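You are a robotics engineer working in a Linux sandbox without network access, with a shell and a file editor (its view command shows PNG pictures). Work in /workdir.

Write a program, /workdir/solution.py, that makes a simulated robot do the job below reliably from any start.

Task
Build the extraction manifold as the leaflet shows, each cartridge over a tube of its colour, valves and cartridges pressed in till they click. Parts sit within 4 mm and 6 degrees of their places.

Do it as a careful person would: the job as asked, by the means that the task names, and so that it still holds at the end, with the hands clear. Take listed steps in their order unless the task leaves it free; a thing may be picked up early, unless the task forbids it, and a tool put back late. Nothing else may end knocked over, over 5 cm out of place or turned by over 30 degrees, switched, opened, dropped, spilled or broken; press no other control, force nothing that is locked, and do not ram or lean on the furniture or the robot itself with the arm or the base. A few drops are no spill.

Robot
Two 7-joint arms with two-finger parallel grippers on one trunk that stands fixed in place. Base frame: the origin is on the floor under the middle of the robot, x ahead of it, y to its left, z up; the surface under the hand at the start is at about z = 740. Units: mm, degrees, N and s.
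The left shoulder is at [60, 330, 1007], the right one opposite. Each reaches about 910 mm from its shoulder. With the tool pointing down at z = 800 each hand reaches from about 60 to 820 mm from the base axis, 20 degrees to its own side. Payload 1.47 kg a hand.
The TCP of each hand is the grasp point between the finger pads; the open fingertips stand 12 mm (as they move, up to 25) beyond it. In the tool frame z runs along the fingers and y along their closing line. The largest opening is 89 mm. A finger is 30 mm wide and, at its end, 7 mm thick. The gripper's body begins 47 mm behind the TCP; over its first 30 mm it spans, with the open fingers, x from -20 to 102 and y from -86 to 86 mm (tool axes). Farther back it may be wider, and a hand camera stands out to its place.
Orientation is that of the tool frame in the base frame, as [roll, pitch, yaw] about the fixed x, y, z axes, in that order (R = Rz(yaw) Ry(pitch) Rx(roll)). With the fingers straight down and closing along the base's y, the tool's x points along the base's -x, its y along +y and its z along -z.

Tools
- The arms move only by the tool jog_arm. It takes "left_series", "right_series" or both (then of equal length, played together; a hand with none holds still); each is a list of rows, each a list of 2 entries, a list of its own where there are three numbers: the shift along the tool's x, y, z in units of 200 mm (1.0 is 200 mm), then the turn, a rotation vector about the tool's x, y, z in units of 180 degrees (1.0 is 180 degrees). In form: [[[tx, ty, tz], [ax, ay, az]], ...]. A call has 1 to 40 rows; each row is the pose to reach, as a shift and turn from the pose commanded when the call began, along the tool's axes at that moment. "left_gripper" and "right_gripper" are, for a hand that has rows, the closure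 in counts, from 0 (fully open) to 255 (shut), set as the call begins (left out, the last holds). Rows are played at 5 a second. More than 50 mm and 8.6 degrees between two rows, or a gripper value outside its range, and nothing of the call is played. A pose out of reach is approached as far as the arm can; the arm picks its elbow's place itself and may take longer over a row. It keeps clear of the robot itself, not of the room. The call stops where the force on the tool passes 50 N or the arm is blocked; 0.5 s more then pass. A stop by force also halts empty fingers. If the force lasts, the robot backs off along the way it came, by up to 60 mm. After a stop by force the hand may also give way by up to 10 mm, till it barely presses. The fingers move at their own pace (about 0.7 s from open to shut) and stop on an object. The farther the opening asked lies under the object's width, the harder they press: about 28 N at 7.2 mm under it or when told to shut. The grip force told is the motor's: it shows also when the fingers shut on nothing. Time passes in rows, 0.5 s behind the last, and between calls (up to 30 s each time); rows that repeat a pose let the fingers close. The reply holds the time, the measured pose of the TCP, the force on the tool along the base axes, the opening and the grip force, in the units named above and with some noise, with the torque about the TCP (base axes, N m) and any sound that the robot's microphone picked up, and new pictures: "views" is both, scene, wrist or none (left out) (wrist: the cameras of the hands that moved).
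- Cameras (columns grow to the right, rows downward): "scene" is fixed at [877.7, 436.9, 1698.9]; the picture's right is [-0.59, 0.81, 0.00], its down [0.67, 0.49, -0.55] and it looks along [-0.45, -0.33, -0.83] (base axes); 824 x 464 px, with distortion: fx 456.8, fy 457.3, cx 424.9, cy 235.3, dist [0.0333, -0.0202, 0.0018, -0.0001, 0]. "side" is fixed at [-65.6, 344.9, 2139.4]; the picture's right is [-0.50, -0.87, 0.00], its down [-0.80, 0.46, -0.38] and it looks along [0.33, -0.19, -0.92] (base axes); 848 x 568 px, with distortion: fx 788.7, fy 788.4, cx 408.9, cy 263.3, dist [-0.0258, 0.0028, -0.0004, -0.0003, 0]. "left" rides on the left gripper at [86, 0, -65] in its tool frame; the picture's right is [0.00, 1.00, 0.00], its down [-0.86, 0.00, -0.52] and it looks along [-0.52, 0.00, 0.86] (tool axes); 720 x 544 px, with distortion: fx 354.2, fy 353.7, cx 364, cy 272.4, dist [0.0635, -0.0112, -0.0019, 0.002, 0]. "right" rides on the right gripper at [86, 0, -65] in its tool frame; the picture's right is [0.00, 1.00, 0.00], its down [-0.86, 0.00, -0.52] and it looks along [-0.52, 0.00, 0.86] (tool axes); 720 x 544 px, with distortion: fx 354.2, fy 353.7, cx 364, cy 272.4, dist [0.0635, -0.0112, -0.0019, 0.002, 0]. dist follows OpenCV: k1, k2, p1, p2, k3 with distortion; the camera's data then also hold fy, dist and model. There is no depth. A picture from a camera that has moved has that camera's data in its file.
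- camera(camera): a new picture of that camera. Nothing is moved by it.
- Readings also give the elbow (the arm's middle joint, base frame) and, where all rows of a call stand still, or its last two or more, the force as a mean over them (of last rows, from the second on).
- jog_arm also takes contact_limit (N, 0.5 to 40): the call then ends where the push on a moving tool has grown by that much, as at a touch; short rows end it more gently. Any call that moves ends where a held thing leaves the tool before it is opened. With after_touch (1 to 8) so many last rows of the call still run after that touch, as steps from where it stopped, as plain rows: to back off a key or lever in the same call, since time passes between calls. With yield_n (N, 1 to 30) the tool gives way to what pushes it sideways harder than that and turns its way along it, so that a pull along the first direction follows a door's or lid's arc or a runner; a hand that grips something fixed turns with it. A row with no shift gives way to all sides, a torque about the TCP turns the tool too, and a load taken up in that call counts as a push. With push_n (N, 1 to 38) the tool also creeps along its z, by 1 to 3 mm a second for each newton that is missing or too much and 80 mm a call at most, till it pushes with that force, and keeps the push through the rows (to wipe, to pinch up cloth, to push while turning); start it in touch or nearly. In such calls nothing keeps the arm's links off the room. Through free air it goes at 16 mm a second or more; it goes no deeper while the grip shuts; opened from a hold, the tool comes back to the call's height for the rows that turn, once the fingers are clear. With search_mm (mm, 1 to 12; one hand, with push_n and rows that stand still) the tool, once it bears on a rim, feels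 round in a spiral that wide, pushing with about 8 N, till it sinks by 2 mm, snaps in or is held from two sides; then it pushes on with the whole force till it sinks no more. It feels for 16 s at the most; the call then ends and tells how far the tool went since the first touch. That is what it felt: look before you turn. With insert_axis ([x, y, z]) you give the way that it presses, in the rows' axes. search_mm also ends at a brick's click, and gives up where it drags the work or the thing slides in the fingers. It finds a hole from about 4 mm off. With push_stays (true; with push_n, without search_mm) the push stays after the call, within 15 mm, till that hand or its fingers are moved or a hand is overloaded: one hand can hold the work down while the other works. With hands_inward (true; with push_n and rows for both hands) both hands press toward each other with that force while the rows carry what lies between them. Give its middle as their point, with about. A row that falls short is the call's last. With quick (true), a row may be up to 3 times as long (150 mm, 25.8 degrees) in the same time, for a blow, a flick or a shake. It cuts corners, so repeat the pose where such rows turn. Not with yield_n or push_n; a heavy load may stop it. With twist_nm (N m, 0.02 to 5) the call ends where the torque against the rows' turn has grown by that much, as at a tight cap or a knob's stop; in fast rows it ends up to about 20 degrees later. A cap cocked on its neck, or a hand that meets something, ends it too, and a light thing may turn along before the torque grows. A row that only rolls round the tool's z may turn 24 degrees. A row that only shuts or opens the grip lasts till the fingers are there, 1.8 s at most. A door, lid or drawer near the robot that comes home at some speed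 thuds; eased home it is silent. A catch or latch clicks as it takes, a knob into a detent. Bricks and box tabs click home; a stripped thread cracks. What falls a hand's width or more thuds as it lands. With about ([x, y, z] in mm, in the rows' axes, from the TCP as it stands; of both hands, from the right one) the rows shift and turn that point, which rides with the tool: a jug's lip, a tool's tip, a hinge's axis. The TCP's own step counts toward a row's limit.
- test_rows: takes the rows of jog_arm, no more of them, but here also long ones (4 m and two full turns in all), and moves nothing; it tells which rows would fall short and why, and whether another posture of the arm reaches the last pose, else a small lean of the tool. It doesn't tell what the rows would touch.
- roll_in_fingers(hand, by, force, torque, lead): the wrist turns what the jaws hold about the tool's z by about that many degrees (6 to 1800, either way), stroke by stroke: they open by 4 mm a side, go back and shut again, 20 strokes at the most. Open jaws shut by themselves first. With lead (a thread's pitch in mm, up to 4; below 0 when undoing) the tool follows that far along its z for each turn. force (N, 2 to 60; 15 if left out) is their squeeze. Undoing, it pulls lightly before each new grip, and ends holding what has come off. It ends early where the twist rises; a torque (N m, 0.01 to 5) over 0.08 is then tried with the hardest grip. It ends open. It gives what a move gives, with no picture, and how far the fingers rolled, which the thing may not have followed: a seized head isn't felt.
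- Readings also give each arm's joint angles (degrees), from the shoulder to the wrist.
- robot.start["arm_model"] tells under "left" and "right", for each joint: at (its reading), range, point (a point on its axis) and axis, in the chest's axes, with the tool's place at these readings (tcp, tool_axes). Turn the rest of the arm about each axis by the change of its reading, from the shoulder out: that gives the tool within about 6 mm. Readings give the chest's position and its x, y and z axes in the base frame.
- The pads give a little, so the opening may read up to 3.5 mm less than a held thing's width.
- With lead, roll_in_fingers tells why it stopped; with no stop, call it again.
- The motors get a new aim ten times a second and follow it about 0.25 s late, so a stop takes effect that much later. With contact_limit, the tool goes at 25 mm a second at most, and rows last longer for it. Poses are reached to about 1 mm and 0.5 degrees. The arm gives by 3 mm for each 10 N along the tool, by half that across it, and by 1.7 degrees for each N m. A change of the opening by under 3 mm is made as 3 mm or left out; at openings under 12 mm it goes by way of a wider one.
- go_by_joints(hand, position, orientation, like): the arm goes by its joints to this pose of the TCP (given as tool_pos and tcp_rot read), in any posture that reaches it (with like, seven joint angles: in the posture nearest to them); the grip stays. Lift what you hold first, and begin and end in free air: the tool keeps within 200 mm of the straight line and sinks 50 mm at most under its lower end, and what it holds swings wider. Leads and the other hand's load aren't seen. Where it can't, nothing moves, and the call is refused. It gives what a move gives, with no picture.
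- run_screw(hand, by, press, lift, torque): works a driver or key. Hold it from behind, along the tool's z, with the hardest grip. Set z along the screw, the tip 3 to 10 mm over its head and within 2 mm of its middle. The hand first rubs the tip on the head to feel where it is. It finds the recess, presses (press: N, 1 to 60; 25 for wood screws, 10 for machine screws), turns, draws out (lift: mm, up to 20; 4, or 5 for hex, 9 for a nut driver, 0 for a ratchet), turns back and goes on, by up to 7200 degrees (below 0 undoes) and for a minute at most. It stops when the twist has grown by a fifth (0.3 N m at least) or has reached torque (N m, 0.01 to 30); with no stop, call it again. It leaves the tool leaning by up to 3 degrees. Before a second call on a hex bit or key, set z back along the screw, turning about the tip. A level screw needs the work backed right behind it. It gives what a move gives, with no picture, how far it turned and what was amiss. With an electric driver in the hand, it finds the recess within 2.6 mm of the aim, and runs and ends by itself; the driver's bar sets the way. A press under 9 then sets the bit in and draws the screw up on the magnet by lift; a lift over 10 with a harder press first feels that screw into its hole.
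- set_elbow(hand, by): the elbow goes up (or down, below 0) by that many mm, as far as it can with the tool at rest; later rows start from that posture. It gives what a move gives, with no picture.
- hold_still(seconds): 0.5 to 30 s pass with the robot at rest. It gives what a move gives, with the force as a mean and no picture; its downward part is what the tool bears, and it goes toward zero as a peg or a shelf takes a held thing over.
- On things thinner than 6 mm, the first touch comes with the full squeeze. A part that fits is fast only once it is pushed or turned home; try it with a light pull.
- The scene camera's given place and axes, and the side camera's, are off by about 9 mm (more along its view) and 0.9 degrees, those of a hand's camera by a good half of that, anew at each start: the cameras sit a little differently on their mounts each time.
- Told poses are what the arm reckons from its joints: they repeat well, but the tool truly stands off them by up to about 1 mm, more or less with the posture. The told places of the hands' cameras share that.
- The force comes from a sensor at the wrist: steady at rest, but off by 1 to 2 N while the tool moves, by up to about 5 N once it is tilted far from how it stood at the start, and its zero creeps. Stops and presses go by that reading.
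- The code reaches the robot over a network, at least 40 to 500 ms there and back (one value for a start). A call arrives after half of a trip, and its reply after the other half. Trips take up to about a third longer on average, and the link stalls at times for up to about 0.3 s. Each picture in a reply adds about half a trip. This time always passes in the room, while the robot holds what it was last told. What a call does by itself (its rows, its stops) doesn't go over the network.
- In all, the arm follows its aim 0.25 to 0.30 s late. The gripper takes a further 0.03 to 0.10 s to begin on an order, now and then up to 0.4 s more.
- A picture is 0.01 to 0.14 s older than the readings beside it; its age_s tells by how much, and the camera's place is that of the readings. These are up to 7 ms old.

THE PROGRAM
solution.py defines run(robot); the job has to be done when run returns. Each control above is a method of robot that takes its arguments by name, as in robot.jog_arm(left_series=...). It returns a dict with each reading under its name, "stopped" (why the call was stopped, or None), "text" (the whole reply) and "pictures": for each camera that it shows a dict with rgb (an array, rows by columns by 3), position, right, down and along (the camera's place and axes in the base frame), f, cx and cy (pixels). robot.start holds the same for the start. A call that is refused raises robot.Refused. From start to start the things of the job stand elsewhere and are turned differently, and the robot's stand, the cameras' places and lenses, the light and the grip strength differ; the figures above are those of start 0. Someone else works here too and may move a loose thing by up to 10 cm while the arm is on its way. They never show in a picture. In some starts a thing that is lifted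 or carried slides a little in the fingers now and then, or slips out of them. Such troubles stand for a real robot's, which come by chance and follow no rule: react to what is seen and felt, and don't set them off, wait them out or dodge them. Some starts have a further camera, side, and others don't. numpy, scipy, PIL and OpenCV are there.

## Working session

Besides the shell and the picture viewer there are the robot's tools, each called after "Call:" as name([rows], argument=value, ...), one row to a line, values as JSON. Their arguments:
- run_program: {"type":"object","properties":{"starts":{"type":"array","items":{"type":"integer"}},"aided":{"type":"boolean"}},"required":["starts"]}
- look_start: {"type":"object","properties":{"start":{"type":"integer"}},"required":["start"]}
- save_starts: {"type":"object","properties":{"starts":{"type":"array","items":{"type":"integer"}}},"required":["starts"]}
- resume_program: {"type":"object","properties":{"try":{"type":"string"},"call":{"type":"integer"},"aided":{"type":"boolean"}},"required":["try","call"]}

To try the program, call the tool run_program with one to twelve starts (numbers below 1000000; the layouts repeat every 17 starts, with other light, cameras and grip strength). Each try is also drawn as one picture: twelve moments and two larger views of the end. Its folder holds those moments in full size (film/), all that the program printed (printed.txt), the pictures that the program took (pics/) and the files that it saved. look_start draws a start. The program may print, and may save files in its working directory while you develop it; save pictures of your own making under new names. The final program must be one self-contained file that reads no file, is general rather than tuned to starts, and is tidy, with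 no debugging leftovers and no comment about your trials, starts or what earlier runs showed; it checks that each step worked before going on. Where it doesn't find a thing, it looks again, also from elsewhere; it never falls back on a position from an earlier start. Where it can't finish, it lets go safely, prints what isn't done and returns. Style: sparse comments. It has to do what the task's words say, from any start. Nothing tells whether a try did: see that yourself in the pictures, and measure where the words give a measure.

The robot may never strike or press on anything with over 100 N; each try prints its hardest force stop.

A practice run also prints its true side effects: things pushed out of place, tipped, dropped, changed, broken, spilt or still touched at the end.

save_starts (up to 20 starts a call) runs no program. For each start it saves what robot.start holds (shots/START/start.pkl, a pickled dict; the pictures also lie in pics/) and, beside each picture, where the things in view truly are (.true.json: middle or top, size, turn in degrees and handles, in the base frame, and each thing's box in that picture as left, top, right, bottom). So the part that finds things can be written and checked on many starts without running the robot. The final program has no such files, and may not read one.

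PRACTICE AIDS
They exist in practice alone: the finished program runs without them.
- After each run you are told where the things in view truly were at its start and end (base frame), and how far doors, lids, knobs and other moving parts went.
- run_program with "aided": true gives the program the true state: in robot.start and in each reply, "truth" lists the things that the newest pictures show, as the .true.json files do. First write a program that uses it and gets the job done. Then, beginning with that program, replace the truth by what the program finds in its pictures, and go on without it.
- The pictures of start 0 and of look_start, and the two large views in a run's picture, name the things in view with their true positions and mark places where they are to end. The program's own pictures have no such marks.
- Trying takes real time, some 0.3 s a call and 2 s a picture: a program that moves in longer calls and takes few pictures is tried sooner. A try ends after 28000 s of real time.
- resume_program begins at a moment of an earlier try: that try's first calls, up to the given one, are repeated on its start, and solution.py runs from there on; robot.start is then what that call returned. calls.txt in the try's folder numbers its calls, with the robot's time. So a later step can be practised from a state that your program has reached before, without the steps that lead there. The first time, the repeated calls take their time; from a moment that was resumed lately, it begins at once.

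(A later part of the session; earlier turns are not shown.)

```bash
cd /workdir; head -c 29000 src/g_job.py
```

```text
# ---------------------------------------------------------------- the job

OVERVIEW = {"left": ((300, 450, 0, 20), (300, 150, 0, 20), (600, 150, 180, 0), (600, 450, 180, 0)),
            "right": ((300, -300, 0, 20), (330, -20, 0, 20), (600, -20, 180, 0), (600, -300, 180, 0))}
CALIBRATION = ((240, 180, 0), (240, 90, 0), (260, 0, 40), (260, -90, 40), (240, -90, 5))
OFFER = Pose((0, 0, 200), frame(Y - Z, -Y - Z))


def spiral(pitch, rings):
    return np.vstack([0 * Z] + [k * pitch * spokes(6 * k, k / 2) for k in range(1, rings + 1)])


def lean(rod):
    return np.degrees(np.arccos(min(1.0, -rod.pose.R[2, 2])))


def fault(found, rod, clicked):
    if found.support < 0.25:
        return "missing"
    if lean(found) > 3.5 and rod.shape is not TUBE:
        return "leaning"
    if found.tip[2] > rod.tip[2] + 3.5 or not clicked:
        return "not home"
    if rod.shape.tap and abs(wrap(found.pose.yaw - rod.pose.yaw)) > 3.5:
        return "turned"
    return None


def offer_axes(hand):
    return frame(hand.R[:, 0], -hand.R[:, 2])


def offer_views(hand, top):
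    return [Pose(top, offer_axes(hand)) @ Pose(-55 * Z, turn(Z, roll)) for roll in (-35, 35)]


class Job:
    def __init__(self, robot):
        self.robot, self.bench = robot, Bench()
        self.left, self.right = self.arms = [Arm(robot, side, self.bench) for side in ("left", "right")]
        self.left.other, self.right.other = self.right, self.left
        self.surveys, self.faults, self.unclicked = 0, {}, set()

    # looking

    def overview(self):
        shift, views = spiral(30, 1)[self.surveys % 7], []
        self.surveys += 1
        for arm in self.arms:
            arm.other.park()
            for x, y, yaw, pitch in OVERVIEW[arm.side]:
                R = downward(yaw, pitch - LENS_TILT)
                pose = Pose(shift + (x, y, 1160) - R @ LENS.p, R)
                arm.travel(arm.above(pose))
                views.append(arm.look())
            if not arm.mount.any():
                views += self.calibrate(arm, views[-4:])
        return views

    def calibrate(self, arm, views):
        stand = find_by_dots(LOW_STAND, views)
        if stand is None:
            raise Setback("the valve stand is not to be seen")
        close = []
        for distance, yaw, pitch in CALIBRATION:
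            R = downward(arm.sign * yaw, pitch - LENS_TILT)
            pose = Pose(stand.pose(20 * Z) - R @ LENS(distance * Z), R)
            if arm.chain.reaches(pose):
                arm.travel(pose)
                close.append(arm.look())
        if calibrate(views + close, [stand]) < 18:
            arm.mount[:] = 0
            raise Setback(f"the {arm.side} camera could not be calibrated")
        return close

    def survey(self):
        """Finds all things afresh."""
        bench, views = self.bench, self.overview()
        high = [view for view in views if view.pose.p[2] > 1100]
        if bench.tank:
            bench.update_manifold(high)
        taken = [thing.shape.name for thing in bench.manifold()]
        standing = []
        for shape in (LOW_STAND, HIGH_STAND, HIGH_STAND, LID, RACK, TANK, LEAFLET):
            if shape.name not in taken:
                area = ((760, 200), (140, 330)) if shape is LEAFLET else ()
                others = standing + bench.manifold()
                thing = find_standing(shape, high, others, *area) or (shape in PLATES and find_fallen(shape, high, others))
                if not thing:
                    raise Setback(f"the {shape.name} is not to be seen")
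                standing.append(thing)
        bench.tank = bench.tank or standing.pop(-2)
        bench.standing, bench.front = standing, bench.front or standing[0].pose.p[0] - 40
        bench.loose = find_rods(bench.wanted(), views, bench.scene())

    def inspect(self, thing, distance=300):
        """Looks closely at a standing thing, following it if it was moved."""
        for _ in range(3):
            top = thing.pose(span(*thing.shape.half, (thing.shape.top - 1, thing.shape.top)).skin(60))
            if self.bench.update(thing, self.left.views_of(top, distance)) < 15:
                return
        raise Setback(f"the {thing} is not where it was")

    def inspect_rod(self, rod, arm):
        """Looks closely at a loose rod and around it; returns the rod as it is found now."""
        bench = self.bench
        shown = rod.points()[rod.shape.points[:, 2] < (28 if rod.upright else 99)]
        views = arm.views_of(shown, 230, 40 if rod.upright else 10, screens(bench.scene()))
        for stand in bench.standing:
            if stand.shape in (LOW_STAND, HIGH_STAND) and clearance(rod.pose.p[None], stand.boxes())[0] < 60:
                with contextlib.suppress(Setback):
                    bench.update(stand, views)
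        bench.remove(rod)
        found = bench.update_loose(views, rod.mark, 125)
        return next((new for new in found if (new.shape, new.colour) == (rod.shape, rod.colour)
                     and length(new.mark - rod.mark) < 12), None)

    def aim(self, place):
        """Looks at the manifold from over the load's place, given in the tank's frame; returns the picture."""
        arm, bench = self.left, self.bench
        for _ in range(3):
            arm.travel(arm.above(arm.carrying(bench.tank.pose @ place)))
            view = arm.look()
            if bench.update_manifold([view.without(screens([arm.held()]))]) < 10:
                return view
        raise Setback("the tank is not where it was")

    # taking and putting

    def pick(self, grasp, thing, widths):
        arm, bench = grasp.arm, self.bench
        arm.other.park()
        hover = arm.above(grasp.pose, grasp.opening)
        bench.failed.append(grasp.pose)
        arm.travel(hover)
        arm.jog(grasp.pose + min(hover.p[2] - grasp.pose.p[2], 110) * Z, width=grasp.opening, rest=2)
        boxes = bench.boxes(but=thing)
        shifts = sorted(spiral(1.2, 2), key=lambda shift: 0.2 * length(shift) - grasp.room(boxes, shift))
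        for shift in (0 * Z, *shifts[:2]):
            if (arm.descend(grasp.pose + shift, (25, 5), (0, 2.5), limit=5) or 0) < 3.5:
                break
            arm.nudge(8 * Z)
        else:
            raise Setback(f"something is in the way of the {thing}")
        if arm.reply["stopped"]:
            arm.nudge(0.8 * Z)
        arm.grip(thing, widths)
        arm.grasp = grasp
        bench.failed.pop()
        bench.remove(thing)
        if thing.shape not in PLATES and not thing.upright:
            self.draw_out(arm)
        arm.rise()

    def draw_out(self, arm):
        """Takes the load from under any overhang before it is lifted."""
        points = np.vstack([arm.pose(arm.skin()) + height * Z for height in (3, 20, 40)])
        boxes = [box for box in self.bench.boxes() if box.distance(arm.pose.p) < 150]
        shift = max(spiral(2, 5), key=lambda shift: clearance(points + shift, boxes, 2.0).min() - 0.1 * length(shift))
        if shift.any():
            arm.nudge(shift + 3 * Z, step=2)

    def lower(self, arm, place, rim):
        """Lowers the load to its place through an opening `rim` above it, trying round about where it catches."""
        for offset in spiral(1.3, 2):
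            if arm.load.shape in PLATES:
                arm.holds(measure_plate(arm.held(), arm.look(), arm.pose.R))
            legs = (rim + 19, 5), (rim + 11, 4), (rim + 3, 2), (rim - 4, 0.6), (6, 3), (-9, 1.5)
            rim = arm.descend(arm.carrying(place) + offset, *legs)
            if rim is None:
                break
            if rim < 12:
                return
            arm.nudge(18 * Z)
        raise Setback(f"the {arm.load} does not go in")

    def let_go(self, arm, spread=9):
        thing = arm.held()
        arm.open(min(arm.width + spread, 89))
        arm.rise()
        return thing

    def handy(self, place, load, yaws):
        """The place turned by one of the yaws, so that the left hand reaches it and has room there."""
        arm, boxes = self.left, solids(self.bench.manifold())
        options = [Pose(place.p, turn(Z, yaw) @ place.R) for yaw in yaws]
        grasps = [Grasp(arm, self.bench.tank.pose @ option @ load.inverse(), 24, True) for option in options]
        costs = [arm.awkwardness(grasp.pose) - 400 * min(grasp.room(boxes), 3) for grasp in grasps]
        for k in np.argsort(costs):
            if arm.chain.reaches(grasps[k].pose, grasps[k].pose + 125 * Z):
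                return options[k]
        raise Setback("the tank is out of reach")

    def lay_down(self, arm):
        """Sets the load down as it was taken, on a bare place where it can be taken in the right way."""
        bench, grasp, shape = self.bench, arm.grasp, arm.load.shape
        was, plate = arm.load.at(grasp.pose @ arm.load.pose), shape in PLATES
        middle, boxes = was.points().mean(0) * (1, 1, 0) + TABLE * Z, bench.boxes()
        spots = bench.free_spots(middle, 115 if plate else shape.length / 2 + 25)
        for spot, yaw in itertools.product(spots, (0, 45, -45, 90, -90, 135, -135, 180)):
            change = Pose(spot, turn(Z, yaw)) @ Pose(-middle)
            thing, down = was.at(change @ was.pose), Grasp(arm, change @ grasp.pose, grasp.opening, False)
            up = down if plate else handover_pinch(self.right, thing, 8)
            near = 300 < length((spot - up.arm.chain.shoulder)[:2]) < 660
            if near and min(down.room(boxes), up.room(boxes)) > 9 and down.reachable() and up.reachable():
                arm.travel(arm.above(down.pose))
                arm.jog(down.pose + 30 * Z)
                arm.feel(down.pose - 4 * Z)
                self.let_go(arm)
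                return (bench.standing if plate else bench.loose).append(thing)
        raise Setback(f"there is no room for the {was}")

    def stand_up(self, arm):
        """Stands the load in the free hole that is nearest to the left arm."""
        bench, shape = self.bench, arm.load.shape
        holes = [(hole, stand) for stand in bench.standing if stand.shape is (LOW_STAND if shape is VALVE else HIGH_STAND)
                 for hole in stand.places() if all(length((rod.pose.p - hole)[:2]) > 25 for rod in bench.loose)]
        for hole, stand in sorted(holes, key=lambda pair: length(pair[0] - self.left.chain.shoulder)):
            top = lowest_top(shape, hole)
            hand = downward(heading(arm.chain.shoulder - hole))
            place = Pose(top, frame(-Z, hand @ arm.load.pose.R[:, 0]))
            goal = arm.carrying(place)
            if arm.chain.reaches(goal, arm.above(goal)):
                arm.travel(arm.above(goal))
                before = stand.pose
                bench.update(stand, [arm.look()])
                self.lower(arm, stand.pose @ before.inverse() @ place, hole[2] - top[2] + shape.length)
                return bench.loose.append(self.let_go(arm))
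        raise Setback(f"there is no free hole for the {arm.load}")

    def put_away(self, arm):
        along_fingers = arm.load.shape not in PLATES and arm.load.pose.R[2, 2] > 0.8
        (self.stand_up if along_fingers else self.lay_down)(arm)

    # rack and lid

    def put_plate(self, step):
        arm, bench, shape = self.left, self.bench, step.shape
        thing = bench.get(shape)
        self.inspect(bench.tank)
        self.inspect(thing)
        poses = [thing.pose @ Pose((0, 0, shape.top + 4 + fingertip(14)), downward(yaw)) for yaw in (90, -90)]
        grasps = [Grasp(arm, pose, 44, True) for pose in sorted(poses, key=arm.awkwardness)]
        grasp = next((grasp for grasp in grasps if grasp.reachable()), None)
        if grasp is None:
            raise Setback(f"the {thing} is out of reach")
        self.pick(grasp, thing, (9, 17))
        place = bench.tank.pose @ self.handy(step.place(), arm.load.pose, (0, 180))
        arm.travel(arm.above(arm.carrying(place)))
        self.lower(arm, place, TANK.top - FOOT[shape])
        bench.parts[step] = Thing(shape, bench.tank.pose @ step.place())
        bench.tank.shape = FILLED_TANK
        self.let_go(arm, 30)

    # rods

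    def choose(self, step):
        rods = [rod for rod in self.bench.loose if (rod.shape, rod.colour) == (step.shape, step.colour)]
        if step.shape is TUBE:
            return sorted(rods, key=lambda rod: length(rod.pose.p - self.left.chain.shoulder) - 1000 * rod.upright)
        return sorted(rods, key=lambda rod: -clearance(rod.points(), self.bench.boxes(but=rod), 60).min())

    def grasp_for(self, rod, arms):
        return (grasp_upright if rod.upright else grasp_lying)(rod, arms, self.bench)

    def fetch(self, step):
        """Ends with the left hand holding the step's rod from above."""
        for _ in range(6):
            grasps = ((rod, self.grasp_for(rod, self.arms)) for rod in self.choose(step))
            rod, grasp = next(((rod, grasp) for rod, grasp in grasps if grasp), (None, None))
            if rod is None:
                raise Setback(f"no {step} is to be had")
            rod = self.inspect_rod(rod, grasp.arm)
            grasp = rod and (self.grasp_for(rod, [grasp.arm]) or self.grasp_for(rod, self.arms))
            if not grasp:
                continue
            self.pick(grasp, rod, (8, 90))
            if grasp.final:
                return self.hand_over() if grasp.arm is self.right else None
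            self.put_away(grasp.arm)
        raise Setback(f"no {step} could be taken")

    def offer(self):
        """The right hand's pose for the handover: over bare bench, against which the rod shows well."""
        left, right = self.arms
        top = OFFER(right.load.pose.p)
        sights = [top - eye for eye in (view(LENS.p) for view in offer_views(OFFER, top))] + [-Z]
        behind = np.array([top + sight * (z - top[2]) / sight[2] for sight in sights for z in (5, 45, 120)])
        spots = self.bench.spots()
        spots = spots[spots[:, 0] > self.bench.front + 20]
        gaps = clearance(spots[:, None] + behind, self.bench.boxes(), 45).min(1)
        for spot in spots[np.argsort(length(spots[:, :2] - (400, -60)) - 12 * gaps)]:
            hand, views = OFFER + spot, offer_views(OFFER, top + spot)
            if (all(arm.chain.reaches(pose) and arm.above(pose).p[2] == pose.p[2]
                    for arm, pose in ((right, hand), (left, views[0]), (left, views[1])))):
                return hand
        raise Setback("there is no room for the handover")

    def hand_over(self):
        left, right = self.arms
        right.travel(self.offer())
        rod, axes, views = right.held(), offer_axes(right.pose), []
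        for pose in offer_views(right.pose, rod.pose.p):
            left.travel(pose)
            views.append(left.look())
        rod = measure_offered(rod, views, right.boxes(), axes)
        if rod.support < 0.4:
            raise Setback(f"the right hand does not hold the {rod} as it should")
        right.holds(rod)
        rod = rod if rod.shape.tap else rod.at(Pose(rod.pose.p, frame(rod.pose.R[:, 2], axes[:, 0])))
        grip = rod.pose @ Pose((rod.shape.depth - fingertip(14)) * Z)
        left.travel(grip @ Pose(-45 * Z))
        left.jog(grip @ Pose(-22 * Z), width=36, rest=3)
        if left.feel(grip) > 4:
            raise Setback(f"the left hand cannot get at the {rod}")
        left.grip(rod, (8, 23))
        right.open(right.width + 24)
        right.nudge(-70 * right.pose.R[:, 2])
        left.nudge(-40 * left.pose.R[:, 2])
        right.park()

    def gauge(self, place):
        """Finds how the left hand holds its rod, from a touch of its tip on the bench and a picture."""
        arm, bench = self.left, self.bench
        for spot in bench.free_spots(bench.tank.pose.p, 60):
            goal = arm.carrying(Pose(spot + arm.load.shape.length * Z, bench.tank.pose.R @ place.R))
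            if clearance(goal(arm.skin()), bench.boxes(), 30).min() > 25 and arm.chain.reaches(goal, arm.above(goal)):
                break
        else:
            raise Setback("there is no bare place on the bench")
        arm.travel(arm.above(goal))
        arm.jog(goal + 25 * Z)
        arm.feel(goal - 25 * Z, 3, step=2)
        rod = arm.held()
        arm.holds(rod.at(rod.pose + (TABLE - rod.tip[2]) * Z))
        arm.nudge(25 * Z)
        view = arm.look()
        rod = measure_held(arm.held(), view, arm.pose.R)
        arm.holds(rod)
        if rod.support < 0.35 or (rod.shape.tap and arm.load.pose.R[0, 0] < 0.5):
            self.stand_up(arm)
            raise Setback(f"the left hand did not hold the {rod} as it should")

    def bear(self, goal, push, zero):
        """One step toward pressing down with that force, with the hand kept over its goal."""
        arm = self.left
        force = arm.force - zero
        more = np.clip(push - force[2], -18, 8)
        outward = unit((arm.pose.p - arm.chain.shoulder) * (1, 1, 0))
        aside = (goal.p - arm.pose.p + GIVE_ACROSS * force) * (1, 1, 0) - GIVE_OUTWARD * more * outward
        arm.nudge(aside - GIVE_ALONG * more * Z, 0.7 * rotvec(goal.R @ arm.pose.R.T), rest=1)
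        return (arm.force - zero)[2]

    def press(self, goal):
        """Presses down until it clicks or nothing gives; returns how far above the goal the hand stayed."""
        arm = self.left
        arm.jog(goal + 12 * Z, rest=1)
        zero, arm.clicked = arm.force, False
        arm.feel(goal, 3, step=1)
        for _ in range(14):
            push, height = self.bear(goal, 46, zero), arm.pose.p[2] - goal.p[2]
            if arm.clicked or push > 43 or height < -5 or (push > 20 and height > 6):
                break
        for _ in range(4):
            if self.bear(goal, 1, zero) < 6:
                break
        return height

    def press_top(self, top):
        """Presses a rod home with the ends of the shut fingers; tells whether it clicked."""
        arm = self.left
        goal = self.over(top) + fingertip(0) * Z
        arm.travel(arm.above(goal, 0))
        arm.nudge(width=0, rest=4)
        self.press(goal)
        arm.rise()
        return arm.clicked

    def over(self, top):
        """The left hand's pose at the top of a rod on the lid, with the closing line along the lid."""
        place = self.handy(Pose(self.bench.tank.pose.local(top), downward(90)), Pose(), (0, 180))
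        return self.bench.tank.pose @ place

    def trim(self, seat):
        """Turns the held valve's tap to where it belongs."""
        arm = self.left
        view, rod = arm.look(), arm.held()
        rod = measure_slide(rod.at(rod.pose + (seat.p[2] - rod.pose.p[2]) * Z), view, arm.pose.R)
        error = wrap(seat.yaw - rod.pose.yaw)
        if 1.5 < abs(error) < 30:
            arm.jog(turned(arm.pose, turn(Z, error), seat.p))

    def put_tube(self, step):
        arm, bench = self.left, self.bench
        arm.load.pose.R = frame(arm.load.pose.R[:, 2], X)
        place = self.handy(step.place(), arm.load.pose, range(0, 360, 30))
        view, rack = self.aim(place), bench.get(RACK)
        rack.pose = fit_standing(rack, [view], bench.tank.boxes()[:4] + arm.held().boxes(), reaches=(4, 3, 2, 1.5, 1)).pose
        seat = rack.pose @ (place - FOOT[RACK] * Z)
        self.lower(arm, seat, RACK.top - 4)
        bench.parts[step] = Thing(TUBE, seat, step.colour)
        self.let_go(arm, 7)

    def plug_in(self, step):
        arm, bench = self.left, self.bench
        place = self.handy(step.place(), Pose(arm.load.pose.p), (0,) if step.shape.tap else (0, 180))
        for offset in spiral(1.5, 1):
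            self.gauge(place)
            view, rod = self.aim(place), arm.held()
            if length(measure_slide(rod, view, arm.pose.R).mark - rod.mark) > 1.2:
                continue
            seat = bench.tank.pose @ place
            height = self.press(arm.carrying(seat) + offset)
            if arm.clicked or height < 6:
                break
            arm.nudge(10 * Z)
        else:
            raise Setback(f"the {step} does not go in")
        bench.parts[step] = Thing(step.shape, seat, step.colour)
        if not arm.clicked:
            self.unclicked.add(step)
        if step.shape.tap:
            self.trim(seat)
        self.let_go(arm, 7)

    # checking

    def check(self, steps):
        """Looks at the rods of these steps and notes their faults; returns them as they are found."""
        bench, found = self.bench, {}
        views = self.left.views_of(np.array([bench.parts[step].mark for step in steps]), 210, 40, count=3)
        bench.update_manifold(views)
        for step in steps:
            rod = bench.parts[step]
            others = [other for other in bench.parts.values() if other is not rod and other.shape is not RACK]
            found[step] = measure_seated(rod, views, screens(others))
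            self.faults[step] = fault(found[step], rod, step not in self.unclicked)
        return found

    def audit(self, steps):
        """Mends what is amiss with the rods of these steps, or takes a step back if its rod lies elsewhere."""
        bench, found = self.bench, self.check(steps)
        for _ in range(3):
            flawed = [step for step in steps if self.faults[step] not in (None, "missing") and step.shape is not TUBE]
            if not flawed:
                break
            for step in flawed:
                rod = bench.parts[step]
                if self.faults[step] != "not home":
                    self.straighten(found[step], rod)
                elif self.press_top(np.r_[found[step].pose.p[:2], rod.pose.p[2]]):
                    self.unclicked.discard(step)
            found = self.check(steps)
        missing = [step for step in steps if self.faults[step] == "missing"]
        if missing:
            self.survey()
        for step in filter(self.choose, missing):
            del bench.parts[step]

    def straighten(self, found, rod):
        arm = self.left
        seat = rod.pose if rod.shape.tap else self.over(rod.pose.p)
        found = found if rod.shape.tap else found.at(Pose(found.pose.p, frame(found.pose.R[:, 2], seat.R[:, 0])))
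        grip = found.pose @ Pose((rod.shape.depth - fingertip(14)) * Z)
        arm.travel(arm.above(grip, 30))
        arm.jog(grip @ Pose(-20 * Z), width=30, rest=4)
        if arm.feel(grip) < 4:
            arm.grip(found, (8, 23))
            goal = arm.carrying(seat + (found.pose.p[2] - seat.p[2]) * Z)
            for _ in range(2):
                arm.jog(goal, step=2)
        arm.open(30)
        arm.rise()

    # the whole

    def recover(self):
        """Draws the hands back and sets down what they hold, but for a rod that the left one can gauge."""
        left, right = self.arms
        for arm in self.arms:
            if not arm.load:
                arm.open(min(max(arm.width, 24) + 6, 89))
        if left.load and right.load:
            right.open(right.width + 24)
        if length(left.pose.p - right.pose.p) < 130:
            for arm in self.arms[::1 if right.load else -1]:
                arm.nudge(-60 * arm.pose.R[:, 2])
        for arm in self.arms:
            arm.rise()
        if left.load and left.load.shape in (*PLATES, TUBE):
            self.put_away(left)
        if right.load:
            left.park()
            self.put_away(right)

    def persist(self, action, *arguments):
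        """Carries an action out, looking at everything afresh after each setback."""
        for tries in range(6):
            try:
                if tries:
                    self.recover()
                if tries or not self.bench.tank:
                    self.survey()
                action(*arguments)
                return True
            except (Setback, self.robot.Refused) as setback:
                print("Setback:", setback)
        return False

    def put(self, step):
        if step in self.bench.parts:
            return
        if step.shape in PLATES:
            self.put_plate(step)
            return
        if not self.left.load:
            self.fetch(step)
        (self.put_tube if step.shape is TUBE else self.plug_in)(step)

    def build(self):
        for stage in STAGES:
            for _ in range(3):
                if not all(self.persist(self.put, step) for step in stage):
                    return
                if len(stage) > 1:
                    self.persist(self.audit, stage)
                if all(step in self.bench.parts for step in stage):
                    break
            else:
                return
        self.persist(self.check, STAGES[3])

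    def clear(self):
        for arm in self.arms:
            if arm.load:
                self.put_away(arm)
            arm.park()

    def report(self):
        for step in itertools.chain(*STAGES):
            flaw = self.faults.get(step) if step in self.bench.parts else "not put in"
            if flaw:
                print(f"Not done: the {step} is {flaw}")


def run(robot):
    job = Job(robot)
    job.build()
    job.persist(job.clear)
    job.report()
```

```bash
cd /workdir; tail -c +29001 src/g_job.py
```

```text
(no output)
```

```bash
cd /workdir; cat dev/replay.py dev/lab.py dev/fake.py dev/stats.py dev/presses.py dev/brief.sh dev/ed.py; ls runs | tail -30; du -sh runs; df -h /workdir | tail -1
```

```text
"""exec this, then job = replay(RUN, first_state_call or None, last_call): replays a tape offline with the current src."""
import os, sys, glob
exec(open('/workdir/dev/lab.py').read()); lab_records = records
def tape_of(name):
    """call number -> record"""
    rec = lab_records(name); f = glob.glob(f'/workdir/runs/{name}*/state_first.pkl')
    return dict(enumerate(rec, pickle.load(open(f[0], 'rb'))['calls'] if f else 0))
def replay(name, first=0, last=99999, out='/workdir/tmp/replay'):
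    global REPLAY
    os.makedirs(out, exist_ok=True); os.chdir(out); REPLAY = None
    if 'Recorder' not in globals(): exec(open('/workdir/dev/wrap.py').read(), globals())
    T = tape_of(name); CALLS[0] = first; STATE.clear()
    if first: STATE.update(pickle.load(open((glob.glob(f'/workdir/runs/{name}*/state{first}.pkl') + glob.glob(f'/workdir/runs/{name}*/state_first.pkl'))[0], 'rb')))
    tape = [T[k] for k in sorted(T) if first <= k <= last]
    tape[0] = ('start', {}, {**T[min(T)][2], **tape[0][2]})
    job = Job(Recorder(None, tape, '/dev/null'))
    try: job.build()
    except EndOfTape: pass
    except Exception: traceback.print_exc()
    os.chdir('/workdir'); job.M = {a.side: a.mount for a in job.arms}; job.T = T; return job
exec(open('/workdir/dev/capture.py').read())
import glob, pickle, sys, time, json
sys.path.insert(0, '/workdir/dev')
for _f in sorted(glob.glob('/workdir/src/*.py')): exec(compile(open(_f).read(), _f, 'exec'))
np.set_printoptions(precision=2, suppress=True, linewidth=200)
from truth import truth
def load(name, mounts):
    d = pickle.load(open(name + '.pkl', 'rb')); d['rgb'] = cv2.imread(name + '.png')[..., ::-1].copy(); r = d['reply']
    side = min(('left', 'right'), key=lambda s: length(np.array(r[s + '_tool_pos']) - d['position']) if s + '_tool_pos' in r else 1e9)
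    side = d.get('side', side)
    tool = Pose(r[side + '_tool_pos'], Rotation.from_euler('xyz', r[side + '_tcp_rot'], degrees=True).as_matrix())
    v = View(d, mounts[side], [b.moved(tool) for b in gripper(r[side + '_width'])[:8]])
    v.tool, v.side, v.name, v.reply = tool, side, name.split('/')[-1], r
    return v
def load_start(i):
    mounts = {'left': np.zeros(6), 'right': np.zeros(6)}
    return {f.split('/')[-1][:-4]: load(f[:-4], mounts) for f in sorted(glob.glob(f'/workdir/data/{i}/*.pkl'))}, mounts
def draw(view, things=(), boxes=(), k=1, crop=None, occl=(), gamma=.8):
    im = cv2.resize((255 * (view.rgb[..., ::-1] / 255.) ** gamma).astype(np.uint8), None, fx=k, fy=k, interpolation=cv2.INTER_CUBIC)
    px = lambda uv: tuple(np.round((np.array(uv) + .5) * k - .5).astype(int).clip(-9999, 9999).tolist())
    for b in boxes:
        c = np.array(list(itertools.product((-1, 1), repeat=3))); uv = view.project(b.pose(c * b.half))
        for i in range(8):
            for j in range(i):
                if (c[i] != c[j]).sum() == 1: cv2.line(im, px(uv[i]), px(uv[j]), (0, 255, 255), 1)
    for t in things:
        m = match_edges(view, t, t.pose, 1, occl)
        if m is None: continue
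        for uv, c in zip(view.project(t.pose(m[0])), m[3]): cv2.circle(im, px(uv), 1, (255, 255, 0) if c > .5 else (255, 0, 255), -1)
    if crop is not None:
        c = px(view.project(np.array(crop[0], float))); im = cv2.getRectSubPix(im, (crop[1], crop[1]), (float(c[0]), float(c[1])))
    cv2.putText(im, view.name, (3, 12), 0, .4, (0, 255, 0)); return im
def sheet(ims, c, out='/workdir/tmp/m.png'):
    ims = list(ims)
    while len(ims) % c: ims.append(ims[0] * 0)
    cv2.imwrite(out, np.vstack([np.hstack(ims[k:k + c]) for k in range(0, len(ims), c)]))
def load_all(i):
    V, M = load_start(i); MM = pickle.load(open('/workdir/tmp/mounts.pkl', 'rb'))
    for s in M: M[s][:] = MM[i][s]
    shapes = {s.name: s for s in (LEAFLET, LOW_STAND, HIGH_STAND, LID, RACK, TANK)}
    return V, M, [Thing(shapes[n], Pose(p, R)) for n, p, R in pickle.load(open('/workdir/tmp/scenes.pkl', 'rb'))[i]]
def load_rods(i):
    shapes = {s.name: s for s in (VALVE, CARTRIDGE, TUBE)}
    return [Thing(shapes[n], Pose(p, R), c) for n, p, R, c in pickle.load(open(f'/workdir/tmp/rods{i}.pkl', 'rb'))]
def roll_of(t):
    return heading(frame(t.pose.R[:, 2], Z).T @ t.pose.R[:, 0])
def records(run):
    out = []
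    with open(glob.glob(f'/workdir/runs/{run}*/rec.pkl')[0], 'rb') as f:
        while True:
            try: out.append(pickle.load(f))
            except EOFError: return out
def tool_of(r, side): return Pose(r[side + '_tool_pos'], Rotation.from_euler('xyz', r[side + '_tcp_rot'], degrees=True).as_matrix())
def rec_view(rec, k, mounts=None):
    r = rec[k][2]; side, p = next((s, p) for s, p in r['pictures'].items() if s in ('left', 'right'))
    v = View({**p, 'rgb': cv2.imdecode(p['rgb'], 1)[..., ::-1].copy()}, mounts[side] if mounts else np.zeros(6), [b.moved(tool_of(r, side)) for b in gripper(r[side + '_width'])[:8]])
    v.name, v.side, v.reply, v.tool = str(k), side, r, tool_of(r, side); return v
class FakeRobot:
    class Refused(Exception): pass
    def __init__(s, i): s.start = pickle.load(open(f'/workdir/shots/{i}/start.pkl', 'rb'))
def fake_world(i):
    V, M, S = load_all(i); b = Bench(); r = FakeRobot(i)
    b.standing = [t for t in S if t.shape in (LOW_STAND, HIGH_STAND, LEAFLET)]; tank = next(t for t in S if t.shape is TANK)
    b.tank = tank; b.parts = {STAGES[2][0]: Thing(LID, tank.pose + 88 * Z)}; b.loose = [t for t in load_rods(i) if t.shape is not TUBE]; b.front = b.get(LOW_STAND).pose.p[0] - 40
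    L, R = Arm(r, 'left', b), Arm(r, 'right', b); L.other, R.other = R, L
    return b, L, R
import sys,re,glob,numpy as np
np.set_printoptions(precision=1,suppress=True,linewidth=200)
for f in sorted(sum((glob.glob(f'/workdir/runs/{a}*/log.txt') for a in sys.argv[1:]),[])):
    t=open(f).read(); print(f.split('/')[-2])
    def errs(key):
        return np.array([[float(x) for x in m.split()] for m in re.findall(r'# '+key+r'.*?TRUE err \[([^\]]*)\]',t)]).reshape(-1,3)
    for key in ('measure_offered','measure_held','find_again lid','find_again tank','inspect_rod valve','inspect_rod \w+ tube'):
        e=errs(key)
        if len(e): print('   ',key,len(e),np.median(e,0),e.std(0))
    s=np.array([[float(x) for x in m.split()] for m in re.findall(r'measure_held valve.*tipshift \[([^\]]*)\]',t)]).reshape(-1,3)
    if len(s): print('    tipshift valve',s[:,0],s[:,1])
    s=np.array([[float(x) for x in m.split()] for m in re.findall(r'measure_held \w+ cart.*tipshift \[([^\]]*)\]',t)]).reshape(-1,3)
    if len(s): print('    tipshift cart',s[:,0],s[:,1])
    print('    put valve tilt',re.findall(r'put =+valve.*tilt (\d+)',t),'press',re.findall(r'press height (\S+) click (\w)',t))
import sys,re,glob,numpy as np
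for f in sorted(sum((glob.glob(f'/workdir/runs/{a}*/log.txt') for a in sys.argv[1:]),[])):
    print(f.split('/')[-2]); rows=[]; kind=''
    for l in open(f):
        if '# measure_held' in l: kind='V' if 'valve' in l else 'C'
        if l[0].isdigit() and 'press>' in l:
            p,F=[[float(a) for a in m.split()] for m in re.findall(r'\[([^\]]*)\]',l)[:2]]; rows.append((p[2],F[2],'snap' in l,int(l.split()[0]),'press_top' in l))
        if '# press height' in l:
            g=float(re.search(r'goal \[([^\]]*)\]',l).group(1).split()[2]); z=rows[0][1]
            print(' ',rows[0][3],'T' if rows[0][4] else kind,' '.join(f"{h-g:.1f}/{F-z:.0f}{'*' if s else ''}" for h,F,s,*_ in rows[1:])); rows=[]
#!/bin/bash
# brief.sh RUN : the notable lines of a log
grep -E "^  #|^>>>|heard|REFUSED|stopped|Error|File" /workdir/runs/$1/log.txt | grep -vE "find_again (stand|valve stand|lid|tank) .*moved \[ ?-?0\.[0-9]? +-?0\.|# state" | sed -E 's/ ax \[[^]]*\] x \[[^]]*\]//; s/ +/ /g; s/^ # //' | cut -c1-${2:-170}
B,C,D,E_,F,G=[f'/workdir/src/{n}.py' for n in ('b_shapes','c_vision','d_search','e_arm','f_bench','g_job')]
A='/workdir/src/a_geometry.py'
def sub(path, old, new):
    s=open(path).read(); assert s.count(old)==1,(path,old[:60],s.count(old)); open(path,'w').write(s.replace(old,new))
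def between(path, first, until, new):
    s=open(path).read(); assert s.count(first)==1,(path,first,s.count(first)); i=s.index(first); j=s.index(until,i+len(first)) if until else len(s); open(path,'w').write(s[:i]+new+s[j:])
019_start0
020_start0
021_start0
022_start0
023_start0
024_start0
025_start0
026_start0
027_start0
028_start17
028_start19
028_start33
029_start1
029_start2
029_start3
029_start4
029_start5
029_start6
030_start2
030_start34
030_start35
030_start37
030_start38
030_start39
030_start41
030_start42
030_start43
030_start44
030_start45
030_start6
529M	runs
/dev/vda        252G  2.4G   79G   3% /
```

```bash
cd /workdir; python3 dev/stats.py 030 | head -150; cat tmp/b2.py; cat tmp/b5.py
```

```text
030_start2
    measure_offered 9 [0.3 1.5 0.4] [1.3 1.3 3.8]
    measure_held 12 [-1.9  0.6  0.2] [0.3 0.3 0.4]
    find_again lid 24 [-0.8  0.4  0.1] [0.3 0.4 0.4]
    find_again tank 9 [-1.   0.6  0.1] [0.2 0.4 0.3]
    inspect_rod valve 9 [-0.1 -0.5  0.5] [0.6 0.3 0.3]
    inspect_rod \w+ tube 6 [-0.9  0.7  0.4] [0.3 0.4 0.2]
    tipshift valve [-1.5  0.1  0.4 -1.8  0.1 -0.1  0.  -0.5 -1.6  0.2  0. ] [-0.6 -0.6 -0.2 -0.1  0.1 -0.4  0.  -0.1 -0.2 -0.6 -0.2]
    tipshift cart [-1.8 -2.6 -1.  -1.9 -1.1 -1.6] [-0.2 -0.2 -0.4 -0.7 -0.7  0. ]
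    put valve tilt ['4', '2', '2', '2', '2', '5'] press [('-1.0', 'T'), ('-1.6', 'T'), ('-1.8', 'T'), ('-1.2', 'T'), ('-1.7', 'T'), ('-0.9', 'T'), ('-1.7', 'T'), ('-0.7', 'T'), ('-1.4', 'T'), ('-1.9', 'T'), ('-4.2', 'F'), ('-1.1', 'T'), ('-4.1', 'T')]
030_start34
    measure_offered 7 [-0.1  0.4  0.7] [0.3 0.2 0.4]
    measure_held 11 [ 0.7 -1.3  0. ] [0.3 0.7 0.3]
    find_again lid 22 [0.2 0.5 0.1] [0.3 0.2 0.5]
    find_again tank 9 [0.1 0.4 0.7] [0.4 0.4 0.3]
    inspect_rod valve 9 [-0.6  1.2  0.4] [0.2 0.3 0.1]
    inspect_rod \w+ tube 6 [0.3 0.6 0.6] [0.1 0.4 0.2]
    tipshift valve [-2.4 -2.3 -2.4 -1.9 -2.3 -1.4  0.4  0.2  0.1 -2.6] [-0.   0.3  0.4  0.   0.6 -0.7  0.  -0.2 -0.1  0.2]
    tipshift cart [-1.6 -2.2 -1.4 -0.8 -1.8 -2. ] [-0.   0.5 -0.3 -0.3 -0.7 -0.1]
    put valve tilt ['4', '5', '2', '5', '4', '2'] press [('-1.6', 'T'), ('-1.2', 'T'), ('-1.0', 'T'), ('-3.1', 'T'), ('6.5', 'F'), ('6.6', 'F'), ('6.5', 'F'), ('6.6', 'F'), ('-1.1', 'T'), ('-0.9', 'T'), ('-4.0', 'T'), ('-2.0', 'T'), ('-1.6', 'T'), ('-0.9', 'T'), ('-2.1', 'T'), ('-2.7', 'T')]
030_start35
    measure_offered 5 [-2.9 -0.1  0.7] [0.1 0.2 0.5]
    measure_held 5 [-1.1 -2.7 -0.1] [0.2 0.5 0.2]
    find_again lid 14 [-0.7  0.6 -1.1] [0.9 0.7 1.6]
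    find_again tank 9 [-0.8  0.8  1. ] [0.5 0.8 0.5]
    inspect_rod valve 7 [ 0.6 -0.4  0.5] [0.8 0.8 0.6]
    inspect_rod \w+ tube 6 [-1.2  0.2  0.2] [0.6 0.7 0.2]
    tipshift valve [-2.5 -2.  -2.1 -2.4 -1.8] [-0.4 -0.5 -0.7 -0.1 -0.4]
    put valve tilt ['6', '4', '6', '5'] press [('-2.5', 'T'), ('-2.1', 'T'), ('-1.0', 'T'), ('0.9', 'F'), ('-2.0', 'T')]
030_start37
    measure_offered 7 [0.3 0.2 1.1] [0.3 0.4 0.2]
    measure_held 8 [-0.5  1.6  0.2] [0.2 0.2 0.3]
    find_again lid 20 [ 0.2 -0.1  0.3] [0.3 0.3 0.4]
    find_again tank 11 [0.3 0.4 0.5] [0.2 0.2 0.2]
    inspect_rod valve 10 [-1.1  0.2  0.6] [0.5 0.4 0.4]
    inspect_rod \w+ tube 6 [0.  0.2 0.3] [0.2 0.3 0.2]
    tipshift valve [-2.2 -2.3 -2.  -2.1 -0.6 -2. ] [ 0.4 -0.2  0.2 -0.2 -0.2  0.5]
    tipshift cart [-1.5 -0.2 -1.2 -6.6  1.3 -1.5 -2.2 -1.5] [-0.2  0.1  0.2 -0.2  0.   0.2 -0.2  0.1]
    put valve tilt ['3', '2', '3', '1', '4', '2'] press [('-1.6', 'T'), ('-3.0', 'T'), ('-1.5', 'T'), ('-1.9', 'T'), ('-1.3', 'T'), ('-1.1', 'T'), ('-1.4', 'T'), ('-1.9', 'T'), ('-1.7', 'T'), ('-0.2', 'T'), ('-0.7', 'T'), ('0.1', 'T')]
030_start38
    measure_offered 7 [-0.1  0.4  2.3] [0.2 0.3 0.2]
    measure_held 7 [0.3 2.  0.3] [0.4 0.2 0.3]
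    find_again lid 17 [-0.4 -0.3  0.6] [0.3 0.4 0.3]
    find_again tank 9 [-0.5  0.1  0.7] [0.3 0.4 0.3]
    inspect_rod valve 8 [ 0.3 -0.6 -0.3] [0.5 0.4 0.6]
    inspect_rod \w+ tube 6 [-0.7 -0.1  1.1] [0.2 0.2 0.2]
    tipshift valve [-3.5 -3.  -1.8 -2.6 -2.9 -3.1] [-0.  -0.1  0.7 -0.1 -0.   0.1]
    tipshift cart [-1.9 -1.8 -2.5 -2.2 -2.2 -2. ] [0.1 0.1 0.2 0.5 0.1 0.1]
    put valve tilt ['1', '3', '4', '3', '4', '3'] press [('-1.7', 'T'), ('-1.8', 'T'), ('-2.4', 'T'), ('-1.4', 'T'), ('-2.1', 'T'), ('-2.1', 'T'), ('-1.3', 'T'), ('-10.1', 'T'), ('-1.9', 'T'), ('-0.7', 'T'), ('-2.0', 'T'), ('-2.6', 'T')]
030_start39
    find_again tank 13 [ 0.  -0.2  0.8] [0.3 0.3 0.3]
    inspect_rod \w+ tube 5 [-1.  -0.1 -0.1] [0.4 0.2 0.1]
    put valve tilt [] press []
030_start41
    find_again tank 11 [-1.5  0.1  0.8] [0.1 0.4 0.4]
    inspect_rod \w+ tube 5 [-1.4 -0.3  0. ] [0.2 0.3 0.2]
    put valve tilt [] press []
030_start42
    find_again tank 10 [ 0.  -0.2 -0. ] [0.4 0.2 0.6]
    inspect_rod \w+ tube 4 [-0.3  0.6  2.2] [0.3 0.1 0.7]
    put valve tilt [] press []
030_start43
    measure_offered 8 [-0.2  1.1  1.1] [1.9 1.7 5.3]
    measure_held 8 [-0.2 -0.9 -0.2] [0.3 1.  0.4]
    find_again lid 23 [-0.4  0.8  0.1] [0.2 0.3 0.4]
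    find_again tank 9 [-1.   1.4  0.6] [0.2 0.3 0.2]
    inspect_rod valve 10 [-0.1  0.1  0.3] [0.3 0.5 0.4]
    inspect_rod \w+ tube 6 [-0.6  0.6  0.9] [0.2 0.2 0.2]
    tipshift valve [-1.1 -0.8 -1.  -0.8 -1.4 -0.3 -0.2] [-0.4 -0.3 -0.  -0.  -0.3 -0.5  0.1]
    tipshift cart [-2.4 -1.9 -1.8 -5.  -4.5] [-0.  -0.  -0.3  0.  -0.5]
    put valve tilt ['4', '2', '3', '4', '4', '4'] press [('-4.4', 'T'), ('-0.9', 'T'), ('-1.2', 'T'), ('-1.5', 'T'), ('-1.7', 'T'), ('-1.4', 'T'), ('-1.3', 'T'), ('-1.8', 'T'), ('-1.7', 'T'), ('-2.2', 'T'), ('-2.2', 'T')]
030_start44
    measure_offered 7 [ 0.4 -0.3  1.7] [0.2 0.4 0.5]
    measure_held 7 [1.4 1.2 0.3] [0.5 0.7 0.4]
    find_again lid 17 [ 0.7 -0.1  0.1] [0.4 0.3 0.4]
    find_again tank 9 [ 0.4 -0.4  0.6] [0.3 0.2 0.2]
    inspect_rod valve 8 [0.3 0.3 0.1] [0.2 0.4 0.2]
    inspect_rod \w+ tube 6 [ 0.8 -0.1  1. ] [0.4 0.1 0.2]
    tipshift valve [-2.7 -0.4 -1.3 -0.8 -1.1 -2. ] [0.1 0.8 0.6 1.1 0.3 0.2]
    tipshift cart [-2.4 -2.2 -2.3 -2.2 -1.6 -2.3] [0.7 0.5 0.4 0.9 1.  0.6]
    put valve tilt ['2', '1', '2', '3', '4', '3'] press [('-0.4', 'T'), ('-2.1', 'T'), ('-2.3', 'T'), ('-1.4', 'T'), ('-1.3', 'T'), ('-2.8', 'T'), ('-1.4', 'T'), ('-7.5', 'T'), ('-1.2', 'T'), ('-0.2', 'T'), ('-2.1', 'T'), ('-2.0', 'T')]
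030_start45
    measure_offered 1 [-0.6  0.8  0.5] [0. 0. 0.]
    find_again lid 6 [-0.6 -0.6  0.2] [0.3 0.1 0.5]
    find_again tank 9 [-0.9  0.1  0.7] [0.1 0.1 0.3]
    inspect_rod valve 2 [-0.8  0.3  0.2] [0.1 0.1 0.2]
    inspect_rod \w+ tube 6 [-0.6  0.1  0.5] [0.3 0.2 0.3]
    put valve tilt [] press []
030_start6
    find_again tank 12 [-0.1 -0.3  0.5] [0.6 0.1 0.2]
    inspect_rod \w+ tube 5 [-0.2 -0.4  0.9] [0.3 0.3 0.2]
    put valve tilt [] press []
import sys,re,glob,numpy as np
np.set_printoptions(precision=1,suppress=True,linewidth=200)
for f in sorted(glob.glob('/workdir/runs/030*/log.txt')):
    L=open(f).read().split('\n'); H=[];D=[];S=[];x=None
    for i,l in enumerate(L):
        v=lambda key,l=l: np.array([float(a) for a in re.search(key+r' \[([^\]]*)\]',l).group(1).replace(',',' ').split()])
        if 'measure_held' in l and 'TRUE' in l:
            x=v(' x'); y=np.cross([0,0,-1],x); e=v('err')
            if 'valve' in l: H.append([e@x,e@y,e[2]])
        if 'measure_held' in l and 'TRUE' not in l: x=None
        if 'find_again lid' in l and 'aim>look' in L[i-1] and x is not None:
            e=v('err'); D.append([e@x,e@y,e[2]])
        if 'measure_held' in l and 'valve' in l and 'TRUE' in l:
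            S.append((float(re.search(r'tilt (\d+)',l).group(1)),*v('tilt')))
    if H: print(f.split('/')[-2],'held',np.mean(H,0),'lid',np.mean(D,0),'diff',np.mean(H,0)-np.mean(D,0),'tilts true/est',[tuple(np.round(s[:2],1).tolist()) for s in S][:6])
exec(open('/workdir/dev/replay.py').read()); exec(open('/workdir/dev/fake.py').read())
b,L,R=fake_world(11); print(L.chain.limits.T, L.chain.points, L.chain.axes,sep='\n')
for st in STAGES[3]:
    p=b.tank.pose@st.place()@Pose(-15*Z)
    print(p.p,heading(p.R[:,0]))
    for q in L.chain.postures(p): print('   ',q, L.chain.solve(p+125*Z,q))/workdir/dev/stats.py:7: SyntaxWarning: invalid escape sequence '\w'
  for key in ('measure_offered','measure_held','find_again lid','find_again tank','inspect_rod valve','inspect_rod \w+ tube'):
```

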